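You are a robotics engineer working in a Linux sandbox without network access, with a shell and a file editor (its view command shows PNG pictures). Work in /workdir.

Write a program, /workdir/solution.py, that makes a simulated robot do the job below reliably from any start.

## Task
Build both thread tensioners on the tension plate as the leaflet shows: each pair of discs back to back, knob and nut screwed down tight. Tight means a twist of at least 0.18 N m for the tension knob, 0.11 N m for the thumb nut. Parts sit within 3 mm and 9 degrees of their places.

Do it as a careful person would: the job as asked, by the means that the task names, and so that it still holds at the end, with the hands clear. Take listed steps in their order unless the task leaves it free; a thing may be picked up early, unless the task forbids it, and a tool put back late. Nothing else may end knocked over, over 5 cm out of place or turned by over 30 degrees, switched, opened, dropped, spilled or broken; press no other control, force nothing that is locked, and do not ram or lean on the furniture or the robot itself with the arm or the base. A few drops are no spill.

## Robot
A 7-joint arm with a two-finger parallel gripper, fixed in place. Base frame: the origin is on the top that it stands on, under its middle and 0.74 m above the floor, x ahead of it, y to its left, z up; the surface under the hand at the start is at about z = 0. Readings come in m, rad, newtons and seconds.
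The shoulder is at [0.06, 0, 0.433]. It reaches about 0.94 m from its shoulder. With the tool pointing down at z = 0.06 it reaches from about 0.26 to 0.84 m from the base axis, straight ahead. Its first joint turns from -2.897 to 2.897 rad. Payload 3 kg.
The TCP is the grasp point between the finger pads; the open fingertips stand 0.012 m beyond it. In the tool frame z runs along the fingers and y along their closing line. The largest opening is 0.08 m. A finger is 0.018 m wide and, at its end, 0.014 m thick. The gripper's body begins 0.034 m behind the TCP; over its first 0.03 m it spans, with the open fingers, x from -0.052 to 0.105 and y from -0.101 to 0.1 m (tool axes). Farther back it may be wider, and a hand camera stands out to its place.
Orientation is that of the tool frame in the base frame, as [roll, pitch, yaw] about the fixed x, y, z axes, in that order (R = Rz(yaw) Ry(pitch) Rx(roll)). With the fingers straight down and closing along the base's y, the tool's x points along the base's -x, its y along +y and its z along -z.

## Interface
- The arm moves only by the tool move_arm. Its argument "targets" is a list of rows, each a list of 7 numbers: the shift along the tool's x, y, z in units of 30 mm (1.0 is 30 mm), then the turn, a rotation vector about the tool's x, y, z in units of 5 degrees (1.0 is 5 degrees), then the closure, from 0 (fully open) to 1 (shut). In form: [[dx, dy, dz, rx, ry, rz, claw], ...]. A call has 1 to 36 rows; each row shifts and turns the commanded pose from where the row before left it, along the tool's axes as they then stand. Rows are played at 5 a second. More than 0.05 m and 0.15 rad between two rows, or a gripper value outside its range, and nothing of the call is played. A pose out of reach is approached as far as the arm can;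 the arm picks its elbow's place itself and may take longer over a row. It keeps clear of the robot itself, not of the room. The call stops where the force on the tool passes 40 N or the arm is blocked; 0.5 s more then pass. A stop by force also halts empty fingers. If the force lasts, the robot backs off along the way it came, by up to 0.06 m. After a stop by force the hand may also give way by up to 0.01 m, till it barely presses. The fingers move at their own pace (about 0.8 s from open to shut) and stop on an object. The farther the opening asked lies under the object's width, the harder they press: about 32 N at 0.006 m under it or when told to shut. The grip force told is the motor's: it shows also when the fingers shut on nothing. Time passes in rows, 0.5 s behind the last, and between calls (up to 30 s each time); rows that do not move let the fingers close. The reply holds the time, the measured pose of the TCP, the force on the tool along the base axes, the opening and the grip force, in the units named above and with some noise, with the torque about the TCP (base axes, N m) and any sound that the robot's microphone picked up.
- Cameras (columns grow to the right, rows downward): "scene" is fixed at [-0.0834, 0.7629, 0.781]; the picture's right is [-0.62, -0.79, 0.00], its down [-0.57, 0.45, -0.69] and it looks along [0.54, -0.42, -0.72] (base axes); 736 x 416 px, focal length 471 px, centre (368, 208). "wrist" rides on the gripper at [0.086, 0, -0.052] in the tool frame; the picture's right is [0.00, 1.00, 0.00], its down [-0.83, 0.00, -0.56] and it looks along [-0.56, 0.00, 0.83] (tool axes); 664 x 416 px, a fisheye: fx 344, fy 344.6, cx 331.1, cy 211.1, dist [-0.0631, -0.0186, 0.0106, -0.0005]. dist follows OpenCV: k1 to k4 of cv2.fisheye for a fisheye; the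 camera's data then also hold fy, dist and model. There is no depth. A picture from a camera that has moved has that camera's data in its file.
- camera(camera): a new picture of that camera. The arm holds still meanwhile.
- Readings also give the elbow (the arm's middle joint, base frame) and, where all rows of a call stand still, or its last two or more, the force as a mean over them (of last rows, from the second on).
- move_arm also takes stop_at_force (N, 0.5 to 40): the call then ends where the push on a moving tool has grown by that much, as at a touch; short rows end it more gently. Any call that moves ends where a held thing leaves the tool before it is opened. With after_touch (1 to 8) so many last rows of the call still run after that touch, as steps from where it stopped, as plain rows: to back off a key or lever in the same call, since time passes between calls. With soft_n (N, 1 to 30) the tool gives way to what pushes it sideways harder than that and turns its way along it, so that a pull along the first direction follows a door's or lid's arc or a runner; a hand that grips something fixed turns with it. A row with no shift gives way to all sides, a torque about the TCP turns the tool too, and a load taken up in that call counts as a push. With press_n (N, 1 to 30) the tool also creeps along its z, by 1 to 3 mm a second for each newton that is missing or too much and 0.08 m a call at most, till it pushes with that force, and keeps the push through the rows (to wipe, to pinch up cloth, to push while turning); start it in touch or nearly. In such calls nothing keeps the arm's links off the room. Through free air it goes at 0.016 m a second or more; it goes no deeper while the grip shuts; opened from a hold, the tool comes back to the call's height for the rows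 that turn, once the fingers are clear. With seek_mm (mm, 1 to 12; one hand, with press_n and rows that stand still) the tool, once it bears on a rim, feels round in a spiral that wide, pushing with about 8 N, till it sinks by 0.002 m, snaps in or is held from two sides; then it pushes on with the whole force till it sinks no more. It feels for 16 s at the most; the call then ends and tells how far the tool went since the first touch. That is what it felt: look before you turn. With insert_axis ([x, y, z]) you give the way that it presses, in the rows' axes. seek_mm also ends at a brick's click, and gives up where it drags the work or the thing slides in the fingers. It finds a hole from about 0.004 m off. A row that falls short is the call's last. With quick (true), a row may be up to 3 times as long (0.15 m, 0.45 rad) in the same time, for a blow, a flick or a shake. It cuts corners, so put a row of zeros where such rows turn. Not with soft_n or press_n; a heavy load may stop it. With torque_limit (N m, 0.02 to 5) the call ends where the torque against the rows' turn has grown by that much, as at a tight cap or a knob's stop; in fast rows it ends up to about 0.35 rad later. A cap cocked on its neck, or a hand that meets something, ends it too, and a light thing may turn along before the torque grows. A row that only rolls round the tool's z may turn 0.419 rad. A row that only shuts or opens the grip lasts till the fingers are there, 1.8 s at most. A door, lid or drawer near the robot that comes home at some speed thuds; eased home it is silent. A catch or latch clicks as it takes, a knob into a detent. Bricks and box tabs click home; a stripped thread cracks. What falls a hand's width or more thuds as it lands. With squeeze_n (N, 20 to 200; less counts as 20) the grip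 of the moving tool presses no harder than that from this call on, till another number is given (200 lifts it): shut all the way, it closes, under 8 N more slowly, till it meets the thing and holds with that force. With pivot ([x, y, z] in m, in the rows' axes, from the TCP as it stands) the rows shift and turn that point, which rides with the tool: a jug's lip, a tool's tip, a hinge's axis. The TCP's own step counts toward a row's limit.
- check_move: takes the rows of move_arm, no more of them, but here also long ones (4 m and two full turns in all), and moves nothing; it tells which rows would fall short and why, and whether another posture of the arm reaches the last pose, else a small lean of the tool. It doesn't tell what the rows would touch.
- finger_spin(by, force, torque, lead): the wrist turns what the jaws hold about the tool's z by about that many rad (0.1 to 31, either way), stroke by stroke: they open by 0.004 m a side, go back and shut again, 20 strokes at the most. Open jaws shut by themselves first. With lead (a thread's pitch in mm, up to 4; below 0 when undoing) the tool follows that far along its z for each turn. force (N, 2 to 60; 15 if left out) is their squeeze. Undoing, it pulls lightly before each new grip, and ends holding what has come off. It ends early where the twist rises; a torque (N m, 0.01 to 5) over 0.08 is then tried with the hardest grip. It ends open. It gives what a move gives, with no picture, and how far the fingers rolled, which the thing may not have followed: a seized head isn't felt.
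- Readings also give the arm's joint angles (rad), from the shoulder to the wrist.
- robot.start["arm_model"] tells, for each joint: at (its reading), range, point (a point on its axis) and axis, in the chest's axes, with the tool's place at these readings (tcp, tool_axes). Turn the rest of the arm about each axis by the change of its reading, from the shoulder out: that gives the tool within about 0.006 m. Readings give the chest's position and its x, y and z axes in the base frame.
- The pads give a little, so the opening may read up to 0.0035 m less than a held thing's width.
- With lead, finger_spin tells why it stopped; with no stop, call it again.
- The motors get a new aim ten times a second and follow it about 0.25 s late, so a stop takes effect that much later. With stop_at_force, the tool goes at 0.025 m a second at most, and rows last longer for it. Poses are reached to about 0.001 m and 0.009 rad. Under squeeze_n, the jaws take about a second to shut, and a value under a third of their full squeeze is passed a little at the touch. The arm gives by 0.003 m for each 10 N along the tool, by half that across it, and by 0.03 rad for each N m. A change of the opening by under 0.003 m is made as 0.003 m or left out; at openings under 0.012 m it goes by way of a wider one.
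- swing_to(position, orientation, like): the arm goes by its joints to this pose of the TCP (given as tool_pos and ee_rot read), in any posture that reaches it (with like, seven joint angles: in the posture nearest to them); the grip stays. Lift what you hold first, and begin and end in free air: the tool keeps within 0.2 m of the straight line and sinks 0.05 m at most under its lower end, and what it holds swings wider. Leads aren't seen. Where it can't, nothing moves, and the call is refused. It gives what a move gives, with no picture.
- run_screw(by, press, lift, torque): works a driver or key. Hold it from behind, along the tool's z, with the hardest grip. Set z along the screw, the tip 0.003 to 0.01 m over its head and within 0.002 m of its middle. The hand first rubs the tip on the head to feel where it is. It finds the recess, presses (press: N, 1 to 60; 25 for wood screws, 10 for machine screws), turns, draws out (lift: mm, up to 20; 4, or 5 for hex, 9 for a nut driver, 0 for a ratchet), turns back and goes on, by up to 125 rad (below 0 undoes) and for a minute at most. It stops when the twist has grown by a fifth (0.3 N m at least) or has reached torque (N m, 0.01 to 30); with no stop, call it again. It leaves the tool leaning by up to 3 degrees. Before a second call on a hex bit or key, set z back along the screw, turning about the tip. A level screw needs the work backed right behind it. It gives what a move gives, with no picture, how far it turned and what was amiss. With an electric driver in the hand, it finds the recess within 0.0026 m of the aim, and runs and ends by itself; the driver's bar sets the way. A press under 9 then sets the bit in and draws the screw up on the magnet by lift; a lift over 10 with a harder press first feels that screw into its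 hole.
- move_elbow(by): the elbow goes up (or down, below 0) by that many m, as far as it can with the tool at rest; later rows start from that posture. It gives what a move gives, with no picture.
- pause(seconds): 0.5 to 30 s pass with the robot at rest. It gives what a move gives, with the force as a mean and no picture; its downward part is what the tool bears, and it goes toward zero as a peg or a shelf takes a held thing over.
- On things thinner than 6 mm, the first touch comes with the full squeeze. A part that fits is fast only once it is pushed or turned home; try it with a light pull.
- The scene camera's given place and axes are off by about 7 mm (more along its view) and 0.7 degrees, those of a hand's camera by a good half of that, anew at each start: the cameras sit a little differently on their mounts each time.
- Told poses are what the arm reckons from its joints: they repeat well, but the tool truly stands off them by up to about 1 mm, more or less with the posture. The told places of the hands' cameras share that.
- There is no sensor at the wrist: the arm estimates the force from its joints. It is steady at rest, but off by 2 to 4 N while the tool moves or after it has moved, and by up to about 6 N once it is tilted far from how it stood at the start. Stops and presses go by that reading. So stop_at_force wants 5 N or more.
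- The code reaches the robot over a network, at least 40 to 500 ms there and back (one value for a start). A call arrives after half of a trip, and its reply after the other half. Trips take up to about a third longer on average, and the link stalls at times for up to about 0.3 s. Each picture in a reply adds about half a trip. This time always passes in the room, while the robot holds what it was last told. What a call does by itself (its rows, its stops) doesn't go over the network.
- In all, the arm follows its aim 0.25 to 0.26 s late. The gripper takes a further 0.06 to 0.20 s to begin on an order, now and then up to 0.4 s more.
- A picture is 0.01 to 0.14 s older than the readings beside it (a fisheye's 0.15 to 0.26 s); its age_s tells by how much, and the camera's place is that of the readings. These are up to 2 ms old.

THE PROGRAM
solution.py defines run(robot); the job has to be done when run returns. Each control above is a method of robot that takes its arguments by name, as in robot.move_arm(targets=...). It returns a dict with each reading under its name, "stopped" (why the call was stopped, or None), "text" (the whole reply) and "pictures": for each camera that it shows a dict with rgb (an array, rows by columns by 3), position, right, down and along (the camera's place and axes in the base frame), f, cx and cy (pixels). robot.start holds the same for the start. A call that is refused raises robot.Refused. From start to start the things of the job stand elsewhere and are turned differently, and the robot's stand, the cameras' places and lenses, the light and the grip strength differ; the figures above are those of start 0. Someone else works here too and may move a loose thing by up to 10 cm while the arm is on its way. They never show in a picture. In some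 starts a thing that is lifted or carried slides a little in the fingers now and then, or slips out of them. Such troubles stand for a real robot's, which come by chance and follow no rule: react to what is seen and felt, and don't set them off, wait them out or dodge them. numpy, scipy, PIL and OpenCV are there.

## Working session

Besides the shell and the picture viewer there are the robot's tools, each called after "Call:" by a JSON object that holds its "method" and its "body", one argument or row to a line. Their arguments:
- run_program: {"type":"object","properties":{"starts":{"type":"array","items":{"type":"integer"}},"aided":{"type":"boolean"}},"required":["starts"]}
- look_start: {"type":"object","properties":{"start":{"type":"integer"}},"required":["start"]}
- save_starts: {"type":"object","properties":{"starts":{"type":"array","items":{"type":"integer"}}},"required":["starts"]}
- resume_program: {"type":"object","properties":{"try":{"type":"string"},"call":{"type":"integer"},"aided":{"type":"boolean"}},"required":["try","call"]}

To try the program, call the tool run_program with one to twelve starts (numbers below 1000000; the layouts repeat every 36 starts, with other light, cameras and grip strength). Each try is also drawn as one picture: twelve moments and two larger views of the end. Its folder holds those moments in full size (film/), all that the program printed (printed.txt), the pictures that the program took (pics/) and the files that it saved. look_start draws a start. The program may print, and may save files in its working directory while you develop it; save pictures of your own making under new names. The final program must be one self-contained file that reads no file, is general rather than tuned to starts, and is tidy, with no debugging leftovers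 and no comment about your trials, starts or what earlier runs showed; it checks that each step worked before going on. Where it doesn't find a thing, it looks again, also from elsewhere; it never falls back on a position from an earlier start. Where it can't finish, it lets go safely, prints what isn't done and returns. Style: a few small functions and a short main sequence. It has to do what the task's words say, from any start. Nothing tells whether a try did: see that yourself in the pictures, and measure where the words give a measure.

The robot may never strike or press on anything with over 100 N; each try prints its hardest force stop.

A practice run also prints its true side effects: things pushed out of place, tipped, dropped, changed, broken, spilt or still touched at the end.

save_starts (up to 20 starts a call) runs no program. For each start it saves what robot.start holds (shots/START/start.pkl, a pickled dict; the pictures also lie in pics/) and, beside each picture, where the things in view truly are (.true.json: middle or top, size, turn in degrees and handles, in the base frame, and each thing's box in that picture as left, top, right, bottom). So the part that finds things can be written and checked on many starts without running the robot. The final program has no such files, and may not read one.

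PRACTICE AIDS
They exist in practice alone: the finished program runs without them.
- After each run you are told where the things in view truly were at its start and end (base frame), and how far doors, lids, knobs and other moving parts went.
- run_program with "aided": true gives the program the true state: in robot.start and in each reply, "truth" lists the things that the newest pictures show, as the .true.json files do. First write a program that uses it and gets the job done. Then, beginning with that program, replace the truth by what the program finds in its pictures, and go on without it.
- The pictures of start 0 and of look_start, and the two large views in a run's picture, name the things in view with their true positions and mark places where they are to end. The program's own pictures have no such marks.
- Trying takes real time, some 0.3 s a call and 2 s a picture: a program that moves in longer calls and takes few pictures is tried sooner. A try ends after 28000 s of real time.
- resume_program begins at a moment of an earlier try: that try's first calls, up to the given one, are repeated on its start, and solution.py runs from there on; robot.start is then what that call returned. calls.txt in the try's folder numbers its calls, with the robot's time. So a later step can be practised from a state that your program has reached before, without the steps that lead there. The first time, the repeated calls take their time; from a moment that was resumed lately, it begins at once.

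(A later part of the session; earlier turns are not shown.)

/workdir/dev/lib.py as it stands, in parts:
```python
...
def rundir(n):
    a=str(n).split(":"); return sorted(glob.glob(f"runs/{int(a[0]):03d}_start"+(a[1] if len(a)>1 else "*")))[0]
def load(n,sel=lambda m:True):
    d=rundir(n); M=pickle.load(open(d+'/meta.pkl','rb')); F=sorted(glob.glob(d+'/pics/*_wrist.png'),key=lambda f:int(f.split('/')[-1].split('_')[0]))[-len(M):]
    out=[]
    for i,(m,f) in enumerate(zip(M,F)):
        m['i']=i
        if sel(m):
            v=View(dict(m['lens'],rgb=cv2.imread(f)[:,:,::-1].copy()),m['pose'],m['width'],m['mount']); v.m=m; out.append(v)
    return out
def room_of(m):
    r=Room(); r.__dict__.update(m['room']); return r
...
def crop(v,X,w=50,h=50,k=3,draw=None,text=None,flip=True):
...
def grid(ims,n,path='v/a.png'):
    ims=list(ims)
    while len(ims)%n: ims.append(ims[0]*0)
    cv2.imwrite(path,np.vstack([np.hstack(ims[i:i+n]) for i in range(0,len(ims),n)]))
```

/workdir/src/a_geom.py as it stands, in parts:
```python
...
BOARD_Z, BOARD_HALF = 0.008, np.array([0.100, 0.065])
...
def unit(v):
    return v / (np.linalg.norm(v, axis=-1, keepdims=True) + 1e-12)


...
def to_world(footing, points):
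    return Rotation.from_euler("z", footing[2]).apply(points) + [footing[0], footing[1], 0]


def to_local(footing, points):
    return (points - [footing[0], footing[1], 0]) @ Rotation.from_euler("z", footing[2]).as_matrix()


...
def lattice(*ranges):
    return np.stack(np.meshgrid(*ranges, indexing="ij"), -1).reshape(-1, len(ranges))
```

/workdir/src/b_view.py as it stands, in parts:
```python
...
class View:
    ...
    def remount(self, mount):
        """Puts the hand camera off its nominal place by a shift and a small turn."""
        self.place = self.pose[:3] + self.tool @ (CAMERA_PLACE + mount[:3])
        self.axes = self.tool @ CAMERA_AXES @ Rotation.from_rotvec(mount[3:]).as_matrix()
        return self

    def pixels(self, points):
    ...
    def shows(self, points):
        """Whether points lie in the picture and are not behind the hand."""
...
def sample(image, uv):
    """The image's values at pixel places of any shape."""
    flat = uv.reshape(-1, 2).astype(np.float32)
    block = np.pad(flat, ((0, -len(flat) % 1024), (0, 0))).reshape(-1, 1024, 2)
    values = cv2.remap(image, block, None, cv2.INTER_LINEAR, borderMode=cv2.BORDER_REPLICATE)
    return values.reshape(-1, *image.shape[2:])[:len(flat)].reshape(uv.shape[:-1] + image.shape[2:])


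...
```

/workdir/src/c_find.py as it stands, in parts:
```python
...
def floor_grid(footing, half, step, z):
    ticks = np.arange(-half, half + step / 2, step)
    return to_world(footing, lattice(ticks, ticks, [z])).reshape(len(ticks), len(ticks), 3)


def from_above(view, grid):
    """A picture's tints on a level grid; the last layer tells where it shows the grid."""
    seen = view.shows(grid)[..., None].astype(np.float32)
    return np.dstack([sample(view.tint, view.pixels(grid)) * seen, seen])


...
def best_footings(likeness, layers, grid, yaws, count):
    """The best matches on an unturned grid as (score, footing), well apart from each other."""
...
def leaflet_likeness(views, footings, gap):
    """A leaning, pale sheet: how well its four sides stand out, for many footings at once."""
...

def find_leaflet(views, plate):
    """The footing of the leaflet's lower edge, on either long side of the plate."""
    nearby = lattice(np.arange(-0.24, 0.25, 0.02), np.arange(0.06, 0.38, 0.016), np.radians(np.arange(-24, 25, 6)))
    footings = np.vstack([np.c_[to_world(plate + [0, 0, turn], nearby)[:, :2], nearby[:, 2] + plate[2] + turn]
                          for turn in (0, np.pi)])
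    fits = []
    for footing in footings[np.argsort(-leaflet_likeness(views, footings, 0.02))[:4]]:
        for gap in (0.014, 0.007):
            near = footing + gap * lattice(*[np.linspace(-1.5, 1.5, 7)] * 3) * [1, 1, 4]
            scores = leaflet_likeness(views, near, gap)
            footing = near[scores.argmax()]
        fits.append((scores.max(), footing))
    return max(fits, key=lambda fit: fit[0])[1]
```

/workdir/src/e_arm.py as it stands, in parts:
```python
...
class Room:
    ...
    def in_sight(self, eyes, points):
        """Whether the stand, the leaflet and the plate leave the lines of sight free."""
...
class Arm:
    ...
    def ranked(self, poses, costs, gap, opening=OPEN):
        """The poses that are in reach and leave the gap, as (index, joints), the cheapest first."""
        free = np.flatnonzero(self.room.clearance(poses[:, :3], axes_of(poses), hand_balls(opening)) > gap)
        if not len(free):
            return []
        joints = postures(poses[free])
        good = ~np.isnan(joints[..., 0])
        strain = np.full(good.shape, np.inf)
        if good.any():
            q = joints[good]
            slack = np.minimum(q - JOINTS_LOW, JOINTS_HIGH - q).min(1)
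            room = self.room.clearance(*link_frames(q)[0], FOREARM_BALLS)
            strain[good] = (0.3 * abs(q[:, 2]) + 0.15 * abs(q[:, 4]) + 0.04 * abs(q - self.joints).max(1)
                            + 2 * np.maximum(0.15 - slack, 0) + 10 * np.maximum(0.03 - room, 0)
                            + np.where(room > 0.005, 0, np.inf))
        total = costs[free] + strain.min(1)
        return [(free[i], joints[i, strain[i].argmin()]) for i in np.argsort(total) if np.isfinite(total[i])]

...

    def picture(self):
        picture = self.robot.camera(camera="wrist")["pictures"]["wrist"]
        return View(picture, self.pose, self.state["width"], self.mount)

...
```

```bash
cd /workdir && python3 - <<'E'
p='/workdir/src/e_arm.py'; s=open(p).read()
s=s.replace("0.3 * abs(q[:, 2]) + 0.15 * abs(q[:, 4]) +","0.3 * abs(q[:, 2]) + 0.15 * q[:, 4] ** 2 +")
s=s.replace("""    def picture(self):
""","""    def picture(self):
        self.state = self.robot.pause(seconds=0.5)
""")
open(p,'w').write(s)
E
cat >> dev/lib.py <<'E'
RUNS='12 13:1 13:4 13:8 13:21 13:33 14:5 14:7 14:10 14:19 14:20 14:22 14:24 14:29 14:30 15:6 15:13 15:18 15:15 15:32'.split()
def all_truth(r):
    T={}
    for m in pickle.load(open(rundir(r)+'/meta.pkl','rb')):
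        for t in m['truth']: T[t['name'],t['tilt']>170 if 'board' not in t['name'] else t['yaw']]=t
    return list(T.values())
def is_part(t): return t['size'][0]<.05 and any(k in t['name'] for k in('felt','disc','collar','spring','ring','knob','nut'))
E
cat > dev/t9.py <<'E'
from lib import *
ims=[]
for r in sys.argv[1:]:
    V=load(r,lambda m:m['tag']=='survey'); room=room_of(V[0].m)
    g=to_world(room.plate,lattice(np.arange(-.53,.53,.002),np.arange(-.33,.35,.002),[.008])).reshape(530,340,3)
    L=[]
    for v in V:
        seen=v.shows(g)&room.in_sight(v.place,g)&(unit(v.place-g)[...,2]>.55)
        L.append(np.where(seen[...,None],sample(v.rgb,v.pixels(g)),np.nan))
    ims.append(np.nan_to_num(np.nanmedian(L,0)).clip(0,255).astype(np.uint8).transpose(1,0,2)[::-1,:,::-1])
grid(ims,3)
E
python3 dev/t9.py 12 13:1 13:4 13:8 13:21 14:5 15:6 15:18 15:15 2>/dev/null
```

```text
(no output)
```

View /workdir/v/a.png

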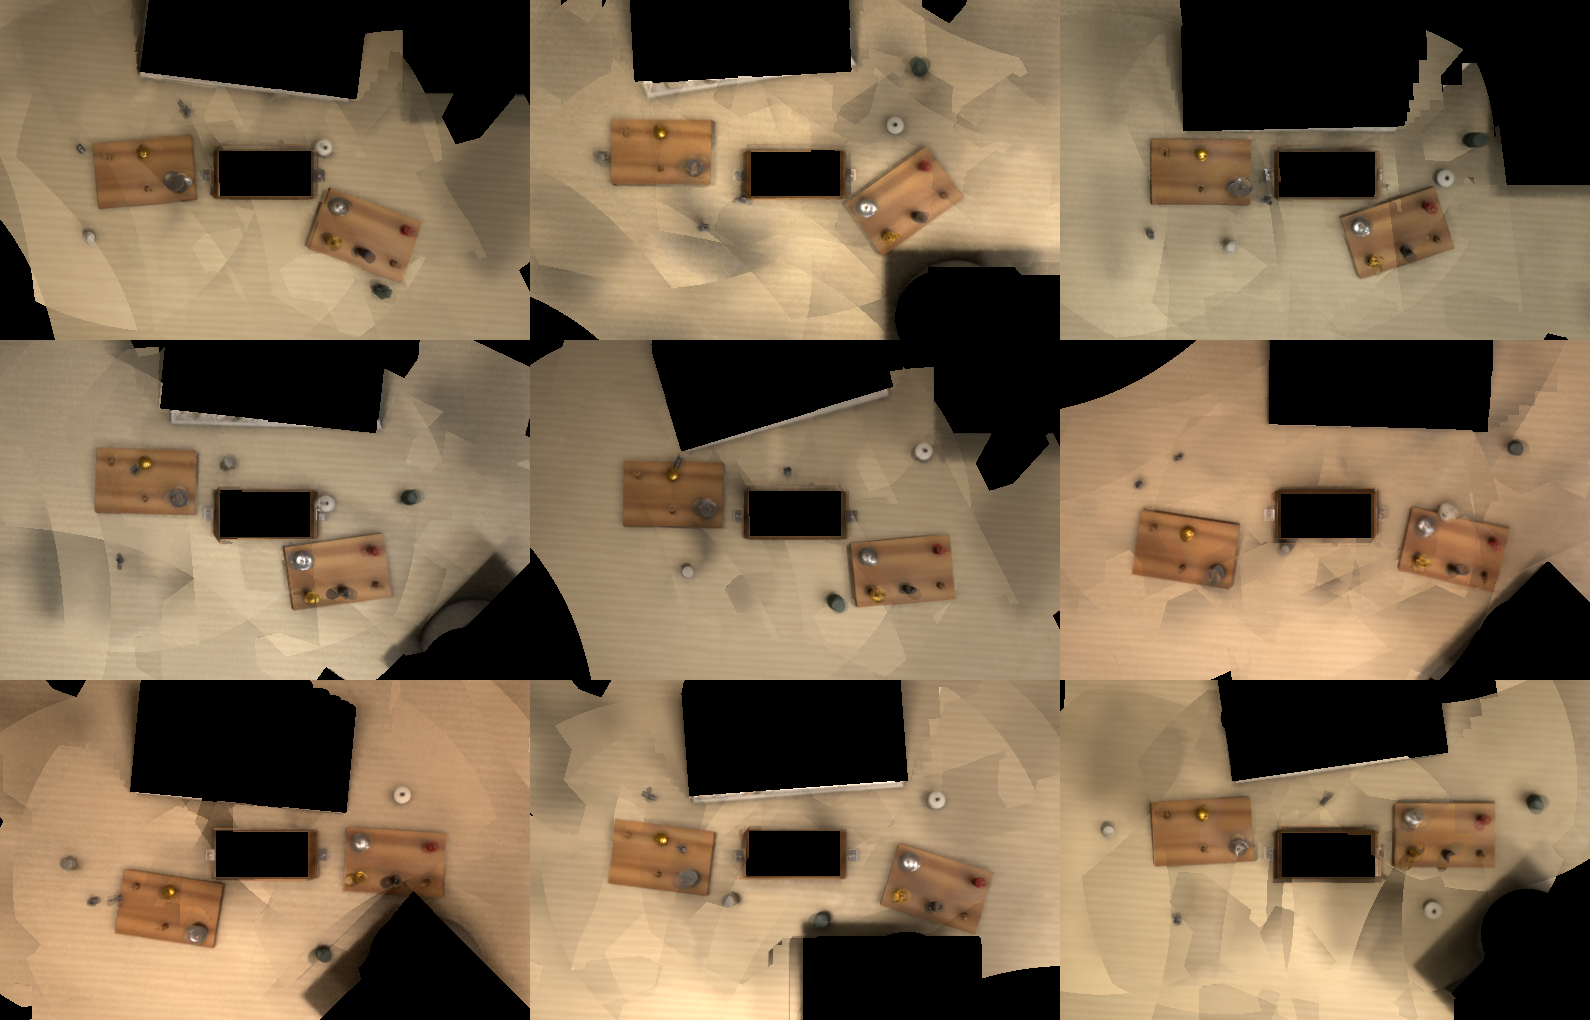

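```bash
cd /workdir && python3 - <<'E'
p='/workdir/src/c_find.py'; s=open(p).read()
a=s.index("def find_leaflet")
s=s[:a]+'''def refit_leaflet(views, footing):
    for gap in (0.016, 0.011, 0.007, 0.004):
        near = footing + gap * lattice(*[np.linspace(-1.2, 1.2, 5)] * 3) * [1, 1, 4]
        footing = near[leaflet_likeness(views, near, gap).argmax()]
    return footing


def find_leaflet(views, plate):
    """The footing of the leaflet's lower edge, on either long side of the plate."""
    nearby = lattice(np.arange(-0.24, 0.25, 0.02), np.arange(0.06, 0.38, 0.016), np.radians(np.arange(-24, 25, 6)))
    footings = np.vstack([np.c_[to_world(plate + [0, 0, turn], nearby)[:, :2], nearby[:, 2] + plate[2] + turn]
                          for turn in (0, np.pi)])
    fits = [refit_leaflet(views, f) for f in footings[np.argsort(-leaflet_likeness(views, footings, 0.02))[:4]]]
    return fits[leaflet_likeness(views, fits, 0.007).argmax()]


'''
open(p,'w').write(s)
E
cat > dev/t10.py <<'E'
from lib import *
for r in RUNS:
    V=load(r,lambda m:m['tag'] in('survey','plate','find')); room=room_of(V[-1].m); T=all_truth(r)
    for v in V: v.remount(V[-1].m['mount'])
    t=[t for t in T if t['name']=='leaflet'][0]
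    e=lambda f:(*((to_local(f,np.array(t['centre']))[:2]-[0,.0965])*1e3).round().astype(int).tolist(),round((t['yaw']-np.degrees(f[2])+180)%360-180))
    t0=time.time(); f1=refit_leaflet(V[:7],room.leaflet); f2=refit_leaflet(V[7:],room.leaflet)
    g=floor_grid([*room.plate[:2],0],.45,.003,BOARD_Z); t1=time.time()
    L=sum(from_above(v,g)*room.in_sight(v.place,g)[...,None] for v in V[7:]); L/=np.maximum(L[...,3:],1); t2=time.time()
    B=best_footings(board_likeness,L,g,np.radians(np.arange(0,180,3)),3)
    out=[]
    for sc,b in B[:2]:
        tb=min([t for t in T if 'peg board' in t['name']],key=lambda t:np.linalg.norm(t['centre'][:2]-b[:2]))
        out.append((round(float(sc),2),((tb['centre'][:2]-b[:2])*1e3).round().tolist(),round((tb['yaw']-np.degrees(b[2])+90)%180-90)))
    print(r,e(room.leaflet),e(f1),e(f2),out,round(B[2][0],2),np.diff([t0,t1,t2,time.time()]).round(1))
E
python3 dev/t10.py
```

```text
12 (-3, -3, 1) (-1, -2, -1) (1, -2, 0) [(0.5, [-6.0, 1.0], -1), (0.48, [-7.0, 0.0], 1)] 0.32 [0.4 1.6 1.7]
13:1 (4, -7, 6) (0, -2, 0) (-3, -2, 1) [(0.52, [-2.0, -1.0], -1), (0.43, [0.0, -1.0], 0)] 0.36 [0.5 1.5 1.3]
13:4 (0, -4, -1) (-2, -1, 0) (0, -1, 0) [(0.52, [-2.0, -0.0], 0), (0.5, [-5.0, -1.0], 0)] 0.25 [0.4 1.5 1.5]
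13:8 (11, -8, 4) (3, -1, 0) (3, -1, -1) [(0.53, [-1.0, -0.0], -2), (0.45, [-4.0, 3.0], -1)] 0.34 [0.5 1.6 1.4]
13:21 (3, -3, -1) (0, 0, 1) (3, -1, 1) [(0.54, [1.0, -3.0], -1), (0.5, [-7.0, -1.0], -1)] 0.37 [0.4 1.1 1.4]
13:33 (1, -3, -1) (0, 0, 0) (2, 0, 0) [(0.5, [-0.0, -4.0], -2), (0.49, [-4.0, -5.0], 1)] 0.38 [0.5 1.5 1.4]
14:5 (-3, 2, 1) (-1, -2, 1) (4, 1, 0) [(0.5, [1.0, 2.0], 0), (0.43, [-2.0, -2.0], -1)] 0.36 [0.5 1.5 1.3]
14:7 (3, -2, 0) (0, -1, 0) (3, -1, 0) [(0.52, [-1.0, -2.0], -1), (0.51, [-3.0, 0.0], 1)] 0.35 [0.4 1.5 1.4]
14:10 (3, 6, 0) (0, 1, 0) (2, 0, 0) [(0.52, [-1.0, -0.0], -1), (0.46, [-2.0, -2.0], 0)] 0.37 [0.4 1.5 1.3]
14:19 (-6, 3, 1) (0, -2, 0) (3, -2, 0) [(0.52, [-3.0, 1.0], -1), (0.46, [-4.0, -3.0], 0)] 0.36 [0.5 1.5 1.4]
14:20 (2, -3, -1) (-2, -2, 0) (-1, -1, -1) [(0.48, [-1.0, -1.0], 0), (0.45, [-4.0, -2.0], 2)] 0.37 [0.5 1.5 1.4]
14:22 (2, -1, 1) (1, -1, 0) (-2, -1, 0) [(0.51, [2.0, -2.0], -2), (0.38, [-2.0, -2.0], 2)] 0.3 [0.5 1.5 1.3]
14:24 (-4, 2, 0) (-3, 0, 0) (1, 0, 0) [(0.49, [-2.0, 3.0], 1), (0.45, [-3.0, -2.0], 0)] 0.38 [0.4 1.4 1.3]
14:29 (5, -1, -1) (0, -1, 0) (3, -3, 1) [(0.47, [-3.0, 0.0], -2), (0.44, [-2.0, 1.0], -1)] 0.23 [0.4 1.2 1.3]
14:30 (-8, -9, 1) (2, 1, 0) (3, 0, 0) [(0.47, [-1.0, 0.0], -1), (0.44, [-2.0, 0.0], -1)] 0.4 [0.4 1.4 1.3]
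15:6 (-1, -1, 0) (1, -1, 0) (-1, 0, 0) [(0.52, [3.0, 0.0], 0), (0.48, [2.0, -1.0], -1)] 0.29 [0.4 1.4 1.3]
15:13 (-7, -9, 0) (1, -3, 0) (-1, -1, 0) [(0.56, [4.0, -1.0], 1), (0.52, [-1.0, -1.0], -1)] 0.29 [0.4 1.4 1.3]
15:18 (-1, -11, 1) (1, -1, 0) (2, -1, 1) [(0.52, [1.0, 2.0], 2), (0.47, [-1.0, -2.0], 1)] 0.35 [0.4 1.4 1.3]
15:15 (2, -5, 0) (-1, -3, -1) (0, -3, 0) [(0.49, [-2.0, -2.0], 0), (0.46, [-2.0, -2.0], 0)] 0.35 [0.4 1.2 1.3]
15:32 (-6, -3, -1) (-1, -1, 0) (-1, 1, 0) [(0.48, [3.0, 4.0], -1), (0.46, [-2.0, 1.0], 1)] 0.32 [0.4 1.4 1.3]
```

```bash
cd /workdir && cat > dev/t11.py <<'E'
from lib import *
names=sys.argv[1].split(','); ims={n:[] for n in names}
for r in RUNS:
    for v in load(r,lambda m:m['tag'][0]=='near' and any(n in m['tag'][1]['name'] for n in names)):
        t=v.m['tag'][1]
        ims[[n for n in names if n in t['name']][0]].append(crop(v,t['centre'],52,52,1,text=r))
grid([cv2.resize(i,None,fx=1.27,fy=1.27,interpolation=cv2.INTER_CUBIC) for n in names for i in ims[n][:int(sys.argv[2])]],12)
E
python3 dev/t11.py "large coil,small coil,nut,knob" 24
```

```text
(no output)
```

View /workdir/v/a.png

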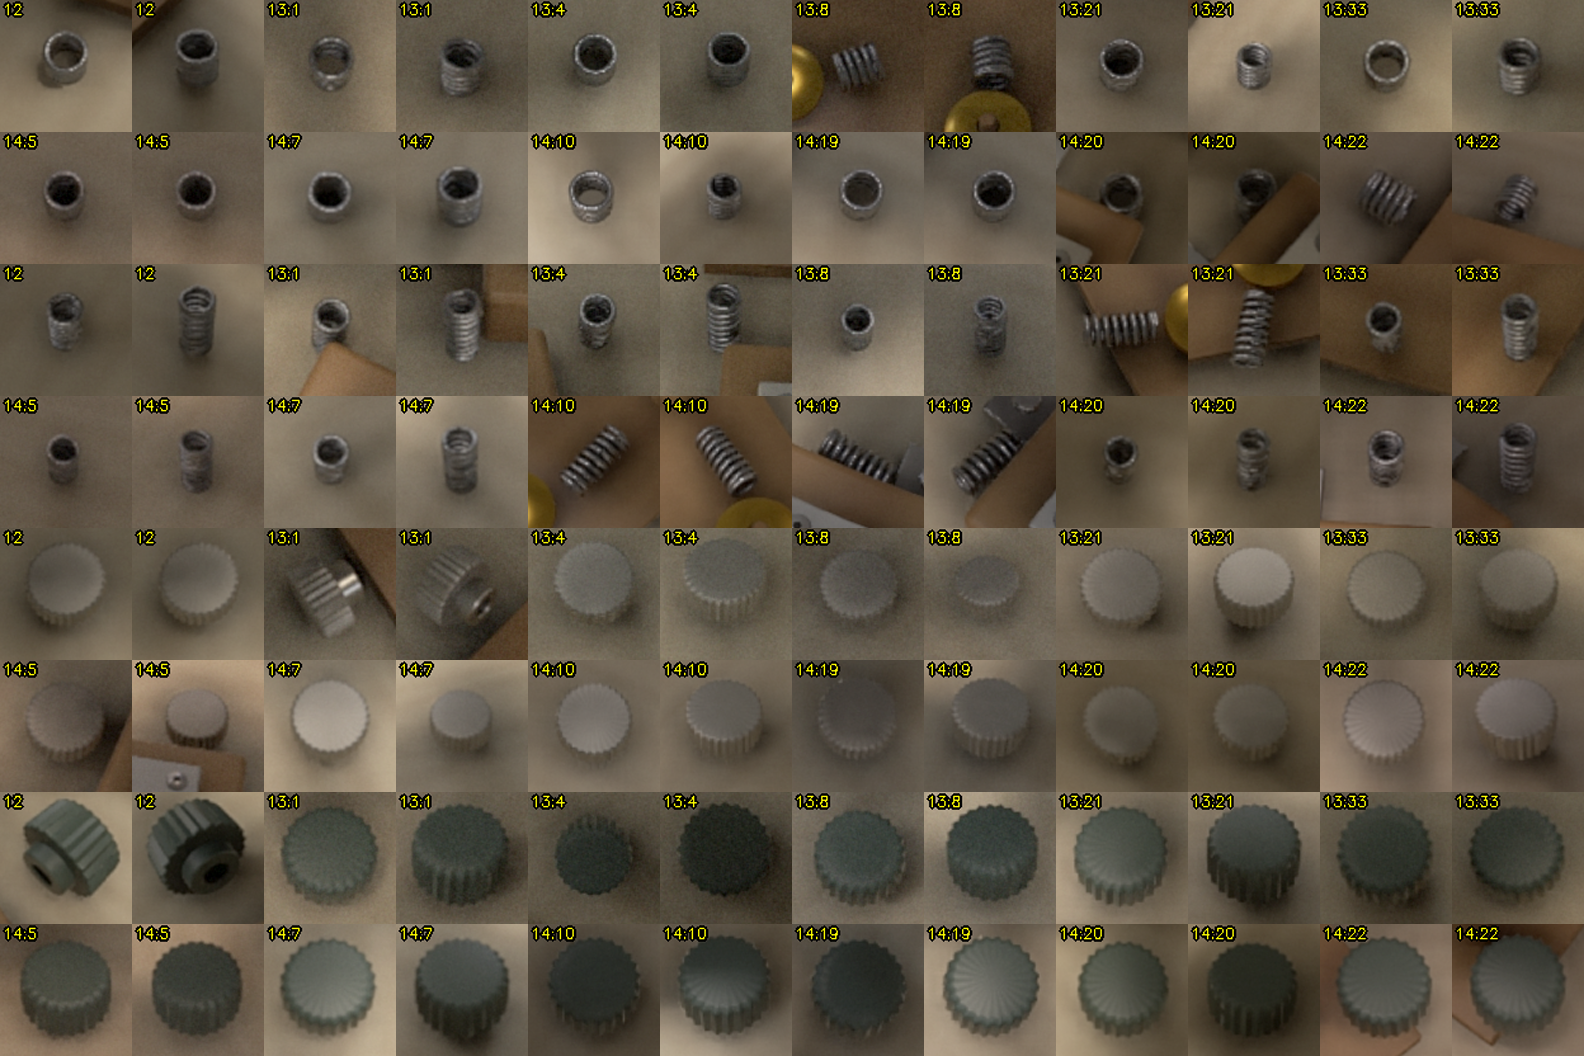

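```bash
cd /workdir && python3 dev/t11.py "scale ring,large tension,small tension" 32
```

```text
(no output)
```

View /workdir/v/a.png

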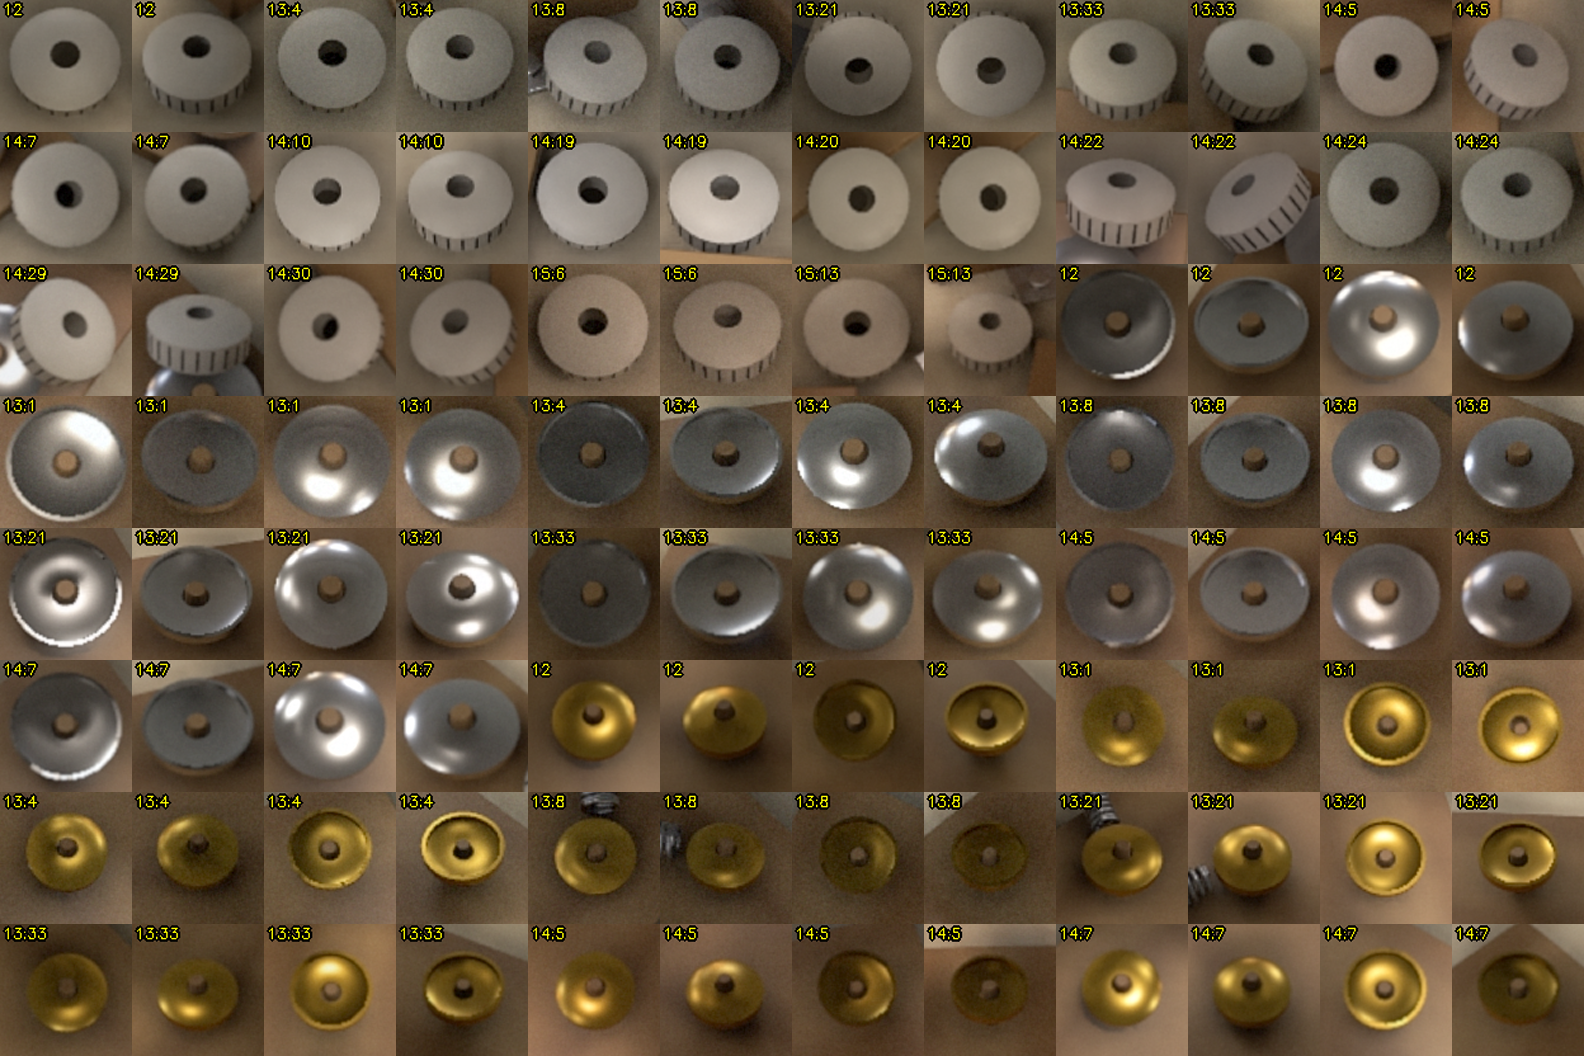

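```bash
cd /workdir && cat > dev/t12.py <<'E'
from lib import *
import collections
S=collections.defaultdict(list)
for r in RUNS:
    V=load(r); room=room_of(V[-1].m)
    def med(views,P): return np.median(np.vstack([sample(v.tint,v.pixels(P))[v.shows(P)] for v in views]),0)
    for v in V: v.remount(V[-1].m['mount'])
    sheet=med(V[2:7],to_world(room.plate,lattice(np.linspace(-.08,.08,20),np.linspace(-.033,.033,9),[.028])))
    table=med([v for v in V if v.m['tag']=='survey'],to_world(room.plate,lattice(np.linspace(-.4,.4,40),np.linspace(-.25,.05,20),[0])))
    S['_table-sheet'].append([*(table-sheet),*(table-sheet)])
    for v in V:
        if v.m['tag'][0]!='near': continue
        t=v.m['tag'][1]; R=t['size'][0]/2; a=np.linspace(0,6.28,40)
        ring=lambda k:np.vstack([np.array(t['centre'])+np.c_[np.cos(a),np.sin(a),0*a]*q for q in k])
        m=med([v],ring([.6*R,.7*R,.8*R])); o=med([v],ring([R+.012,R+.02]))
        S[t['name']].append([m[0]-o[0],*(m-sheet)[1:],*(m-table)[1:],m[1]-o[1]])
        S['_bg board' if t['centre'][2]>.0145 else '_bg table'].append([0,*(o-sheet)[1:],*(o-table)[1:],0])
np.set_printoptions(precision=2)
for k in sorted(S): print(k.ljust(20),np.mean(S[k],0),np.std(S[k],0))
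E
python3 dev/t12.py
```

```text
_bg board            [ 0.    0.48 -0.06  0.28  0.    0.  ] [0.   0.08 0.02 0.08 0.02 0.  ]
_bg table            [ 0.    0.2  -0.06 -0.   -0.    0.  ] [0.   0.05 0.01 0.06 0.01 0.  ]
_table-sheet         [ 0.14  0.2  -0.06  0.14  0.2  -0.06] [0.1  0.03 0.01 0.1  0.03 0.01]
felt washer          [-0.46  0.85  0.95  0.65  1.02  0.34] [0.12 0.05 0.05 0.05 0.05 0.06]
large coil spring    [-0.39  0.    0.01 -0.2   0.07 -0.27] [0.21 0.04 0.02 0.04 0.02 0.16]
large tension disc   [ 0.05 -0.01  0.   -0.21  0.06 -0.47] [0.15 0.03 0.01 0.04 0.02 0.07]
pressure collar      [-0.54 -0.05  0.03 -0.25  0.09 -0.55] [0.22 0.03 0.01 0.02 0.01 0.08]
scale ring           [ 0.3   0.05 -0.02 -0.16  0.05 -0.16] [0.13 0.02 0.   0.04 0.01 0.02]
small coil spring    [-0.3   0.    0.01 -0.2   0.07 -0.24] [0.23 0.03 0.01 0.04 0.01 0.12]
small tension disc   [-0.32  1.14 -0.66  0.94 -0.6   0.63] [0.17 0.06 0.06 0.06 0.06 0.08]
tension knob         [-0.59 -0.06 -0.16 -0.26 -0.1  -0.26] [0.17 0.04 0.02 0.04 0.02 0.03]
thumb nut            [-0.06  0.05 -0.02 -0.16  0.04 -0.16] [0.14 0.03 0.01 0.02 0.01 0.07]
```

```bash
cd /workdir && cat > dev/t13.py <<'E'
from lib import *
ims=[]
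for r,n in(('12','knob'),('13:1','nut'),('14:7','collar'),('14:7','felt'),('14:10','small coil'),('14:22','large coil')):
    for v in load(r,lambda m:m['tag'][0]=='near' and n in m['tag'][1]['name']):
        t=v.m['tag'][1]; ims.append(crop(v,t['centre'],48,42,4,text=f"{r} {1e3*np.linalg.norm(v.place-t['centre'])/v.lens['f']/4:.4f} mm/px"))
grid(ims,4)
E
python3 dev/t13.py
```

```text
(no output)
```

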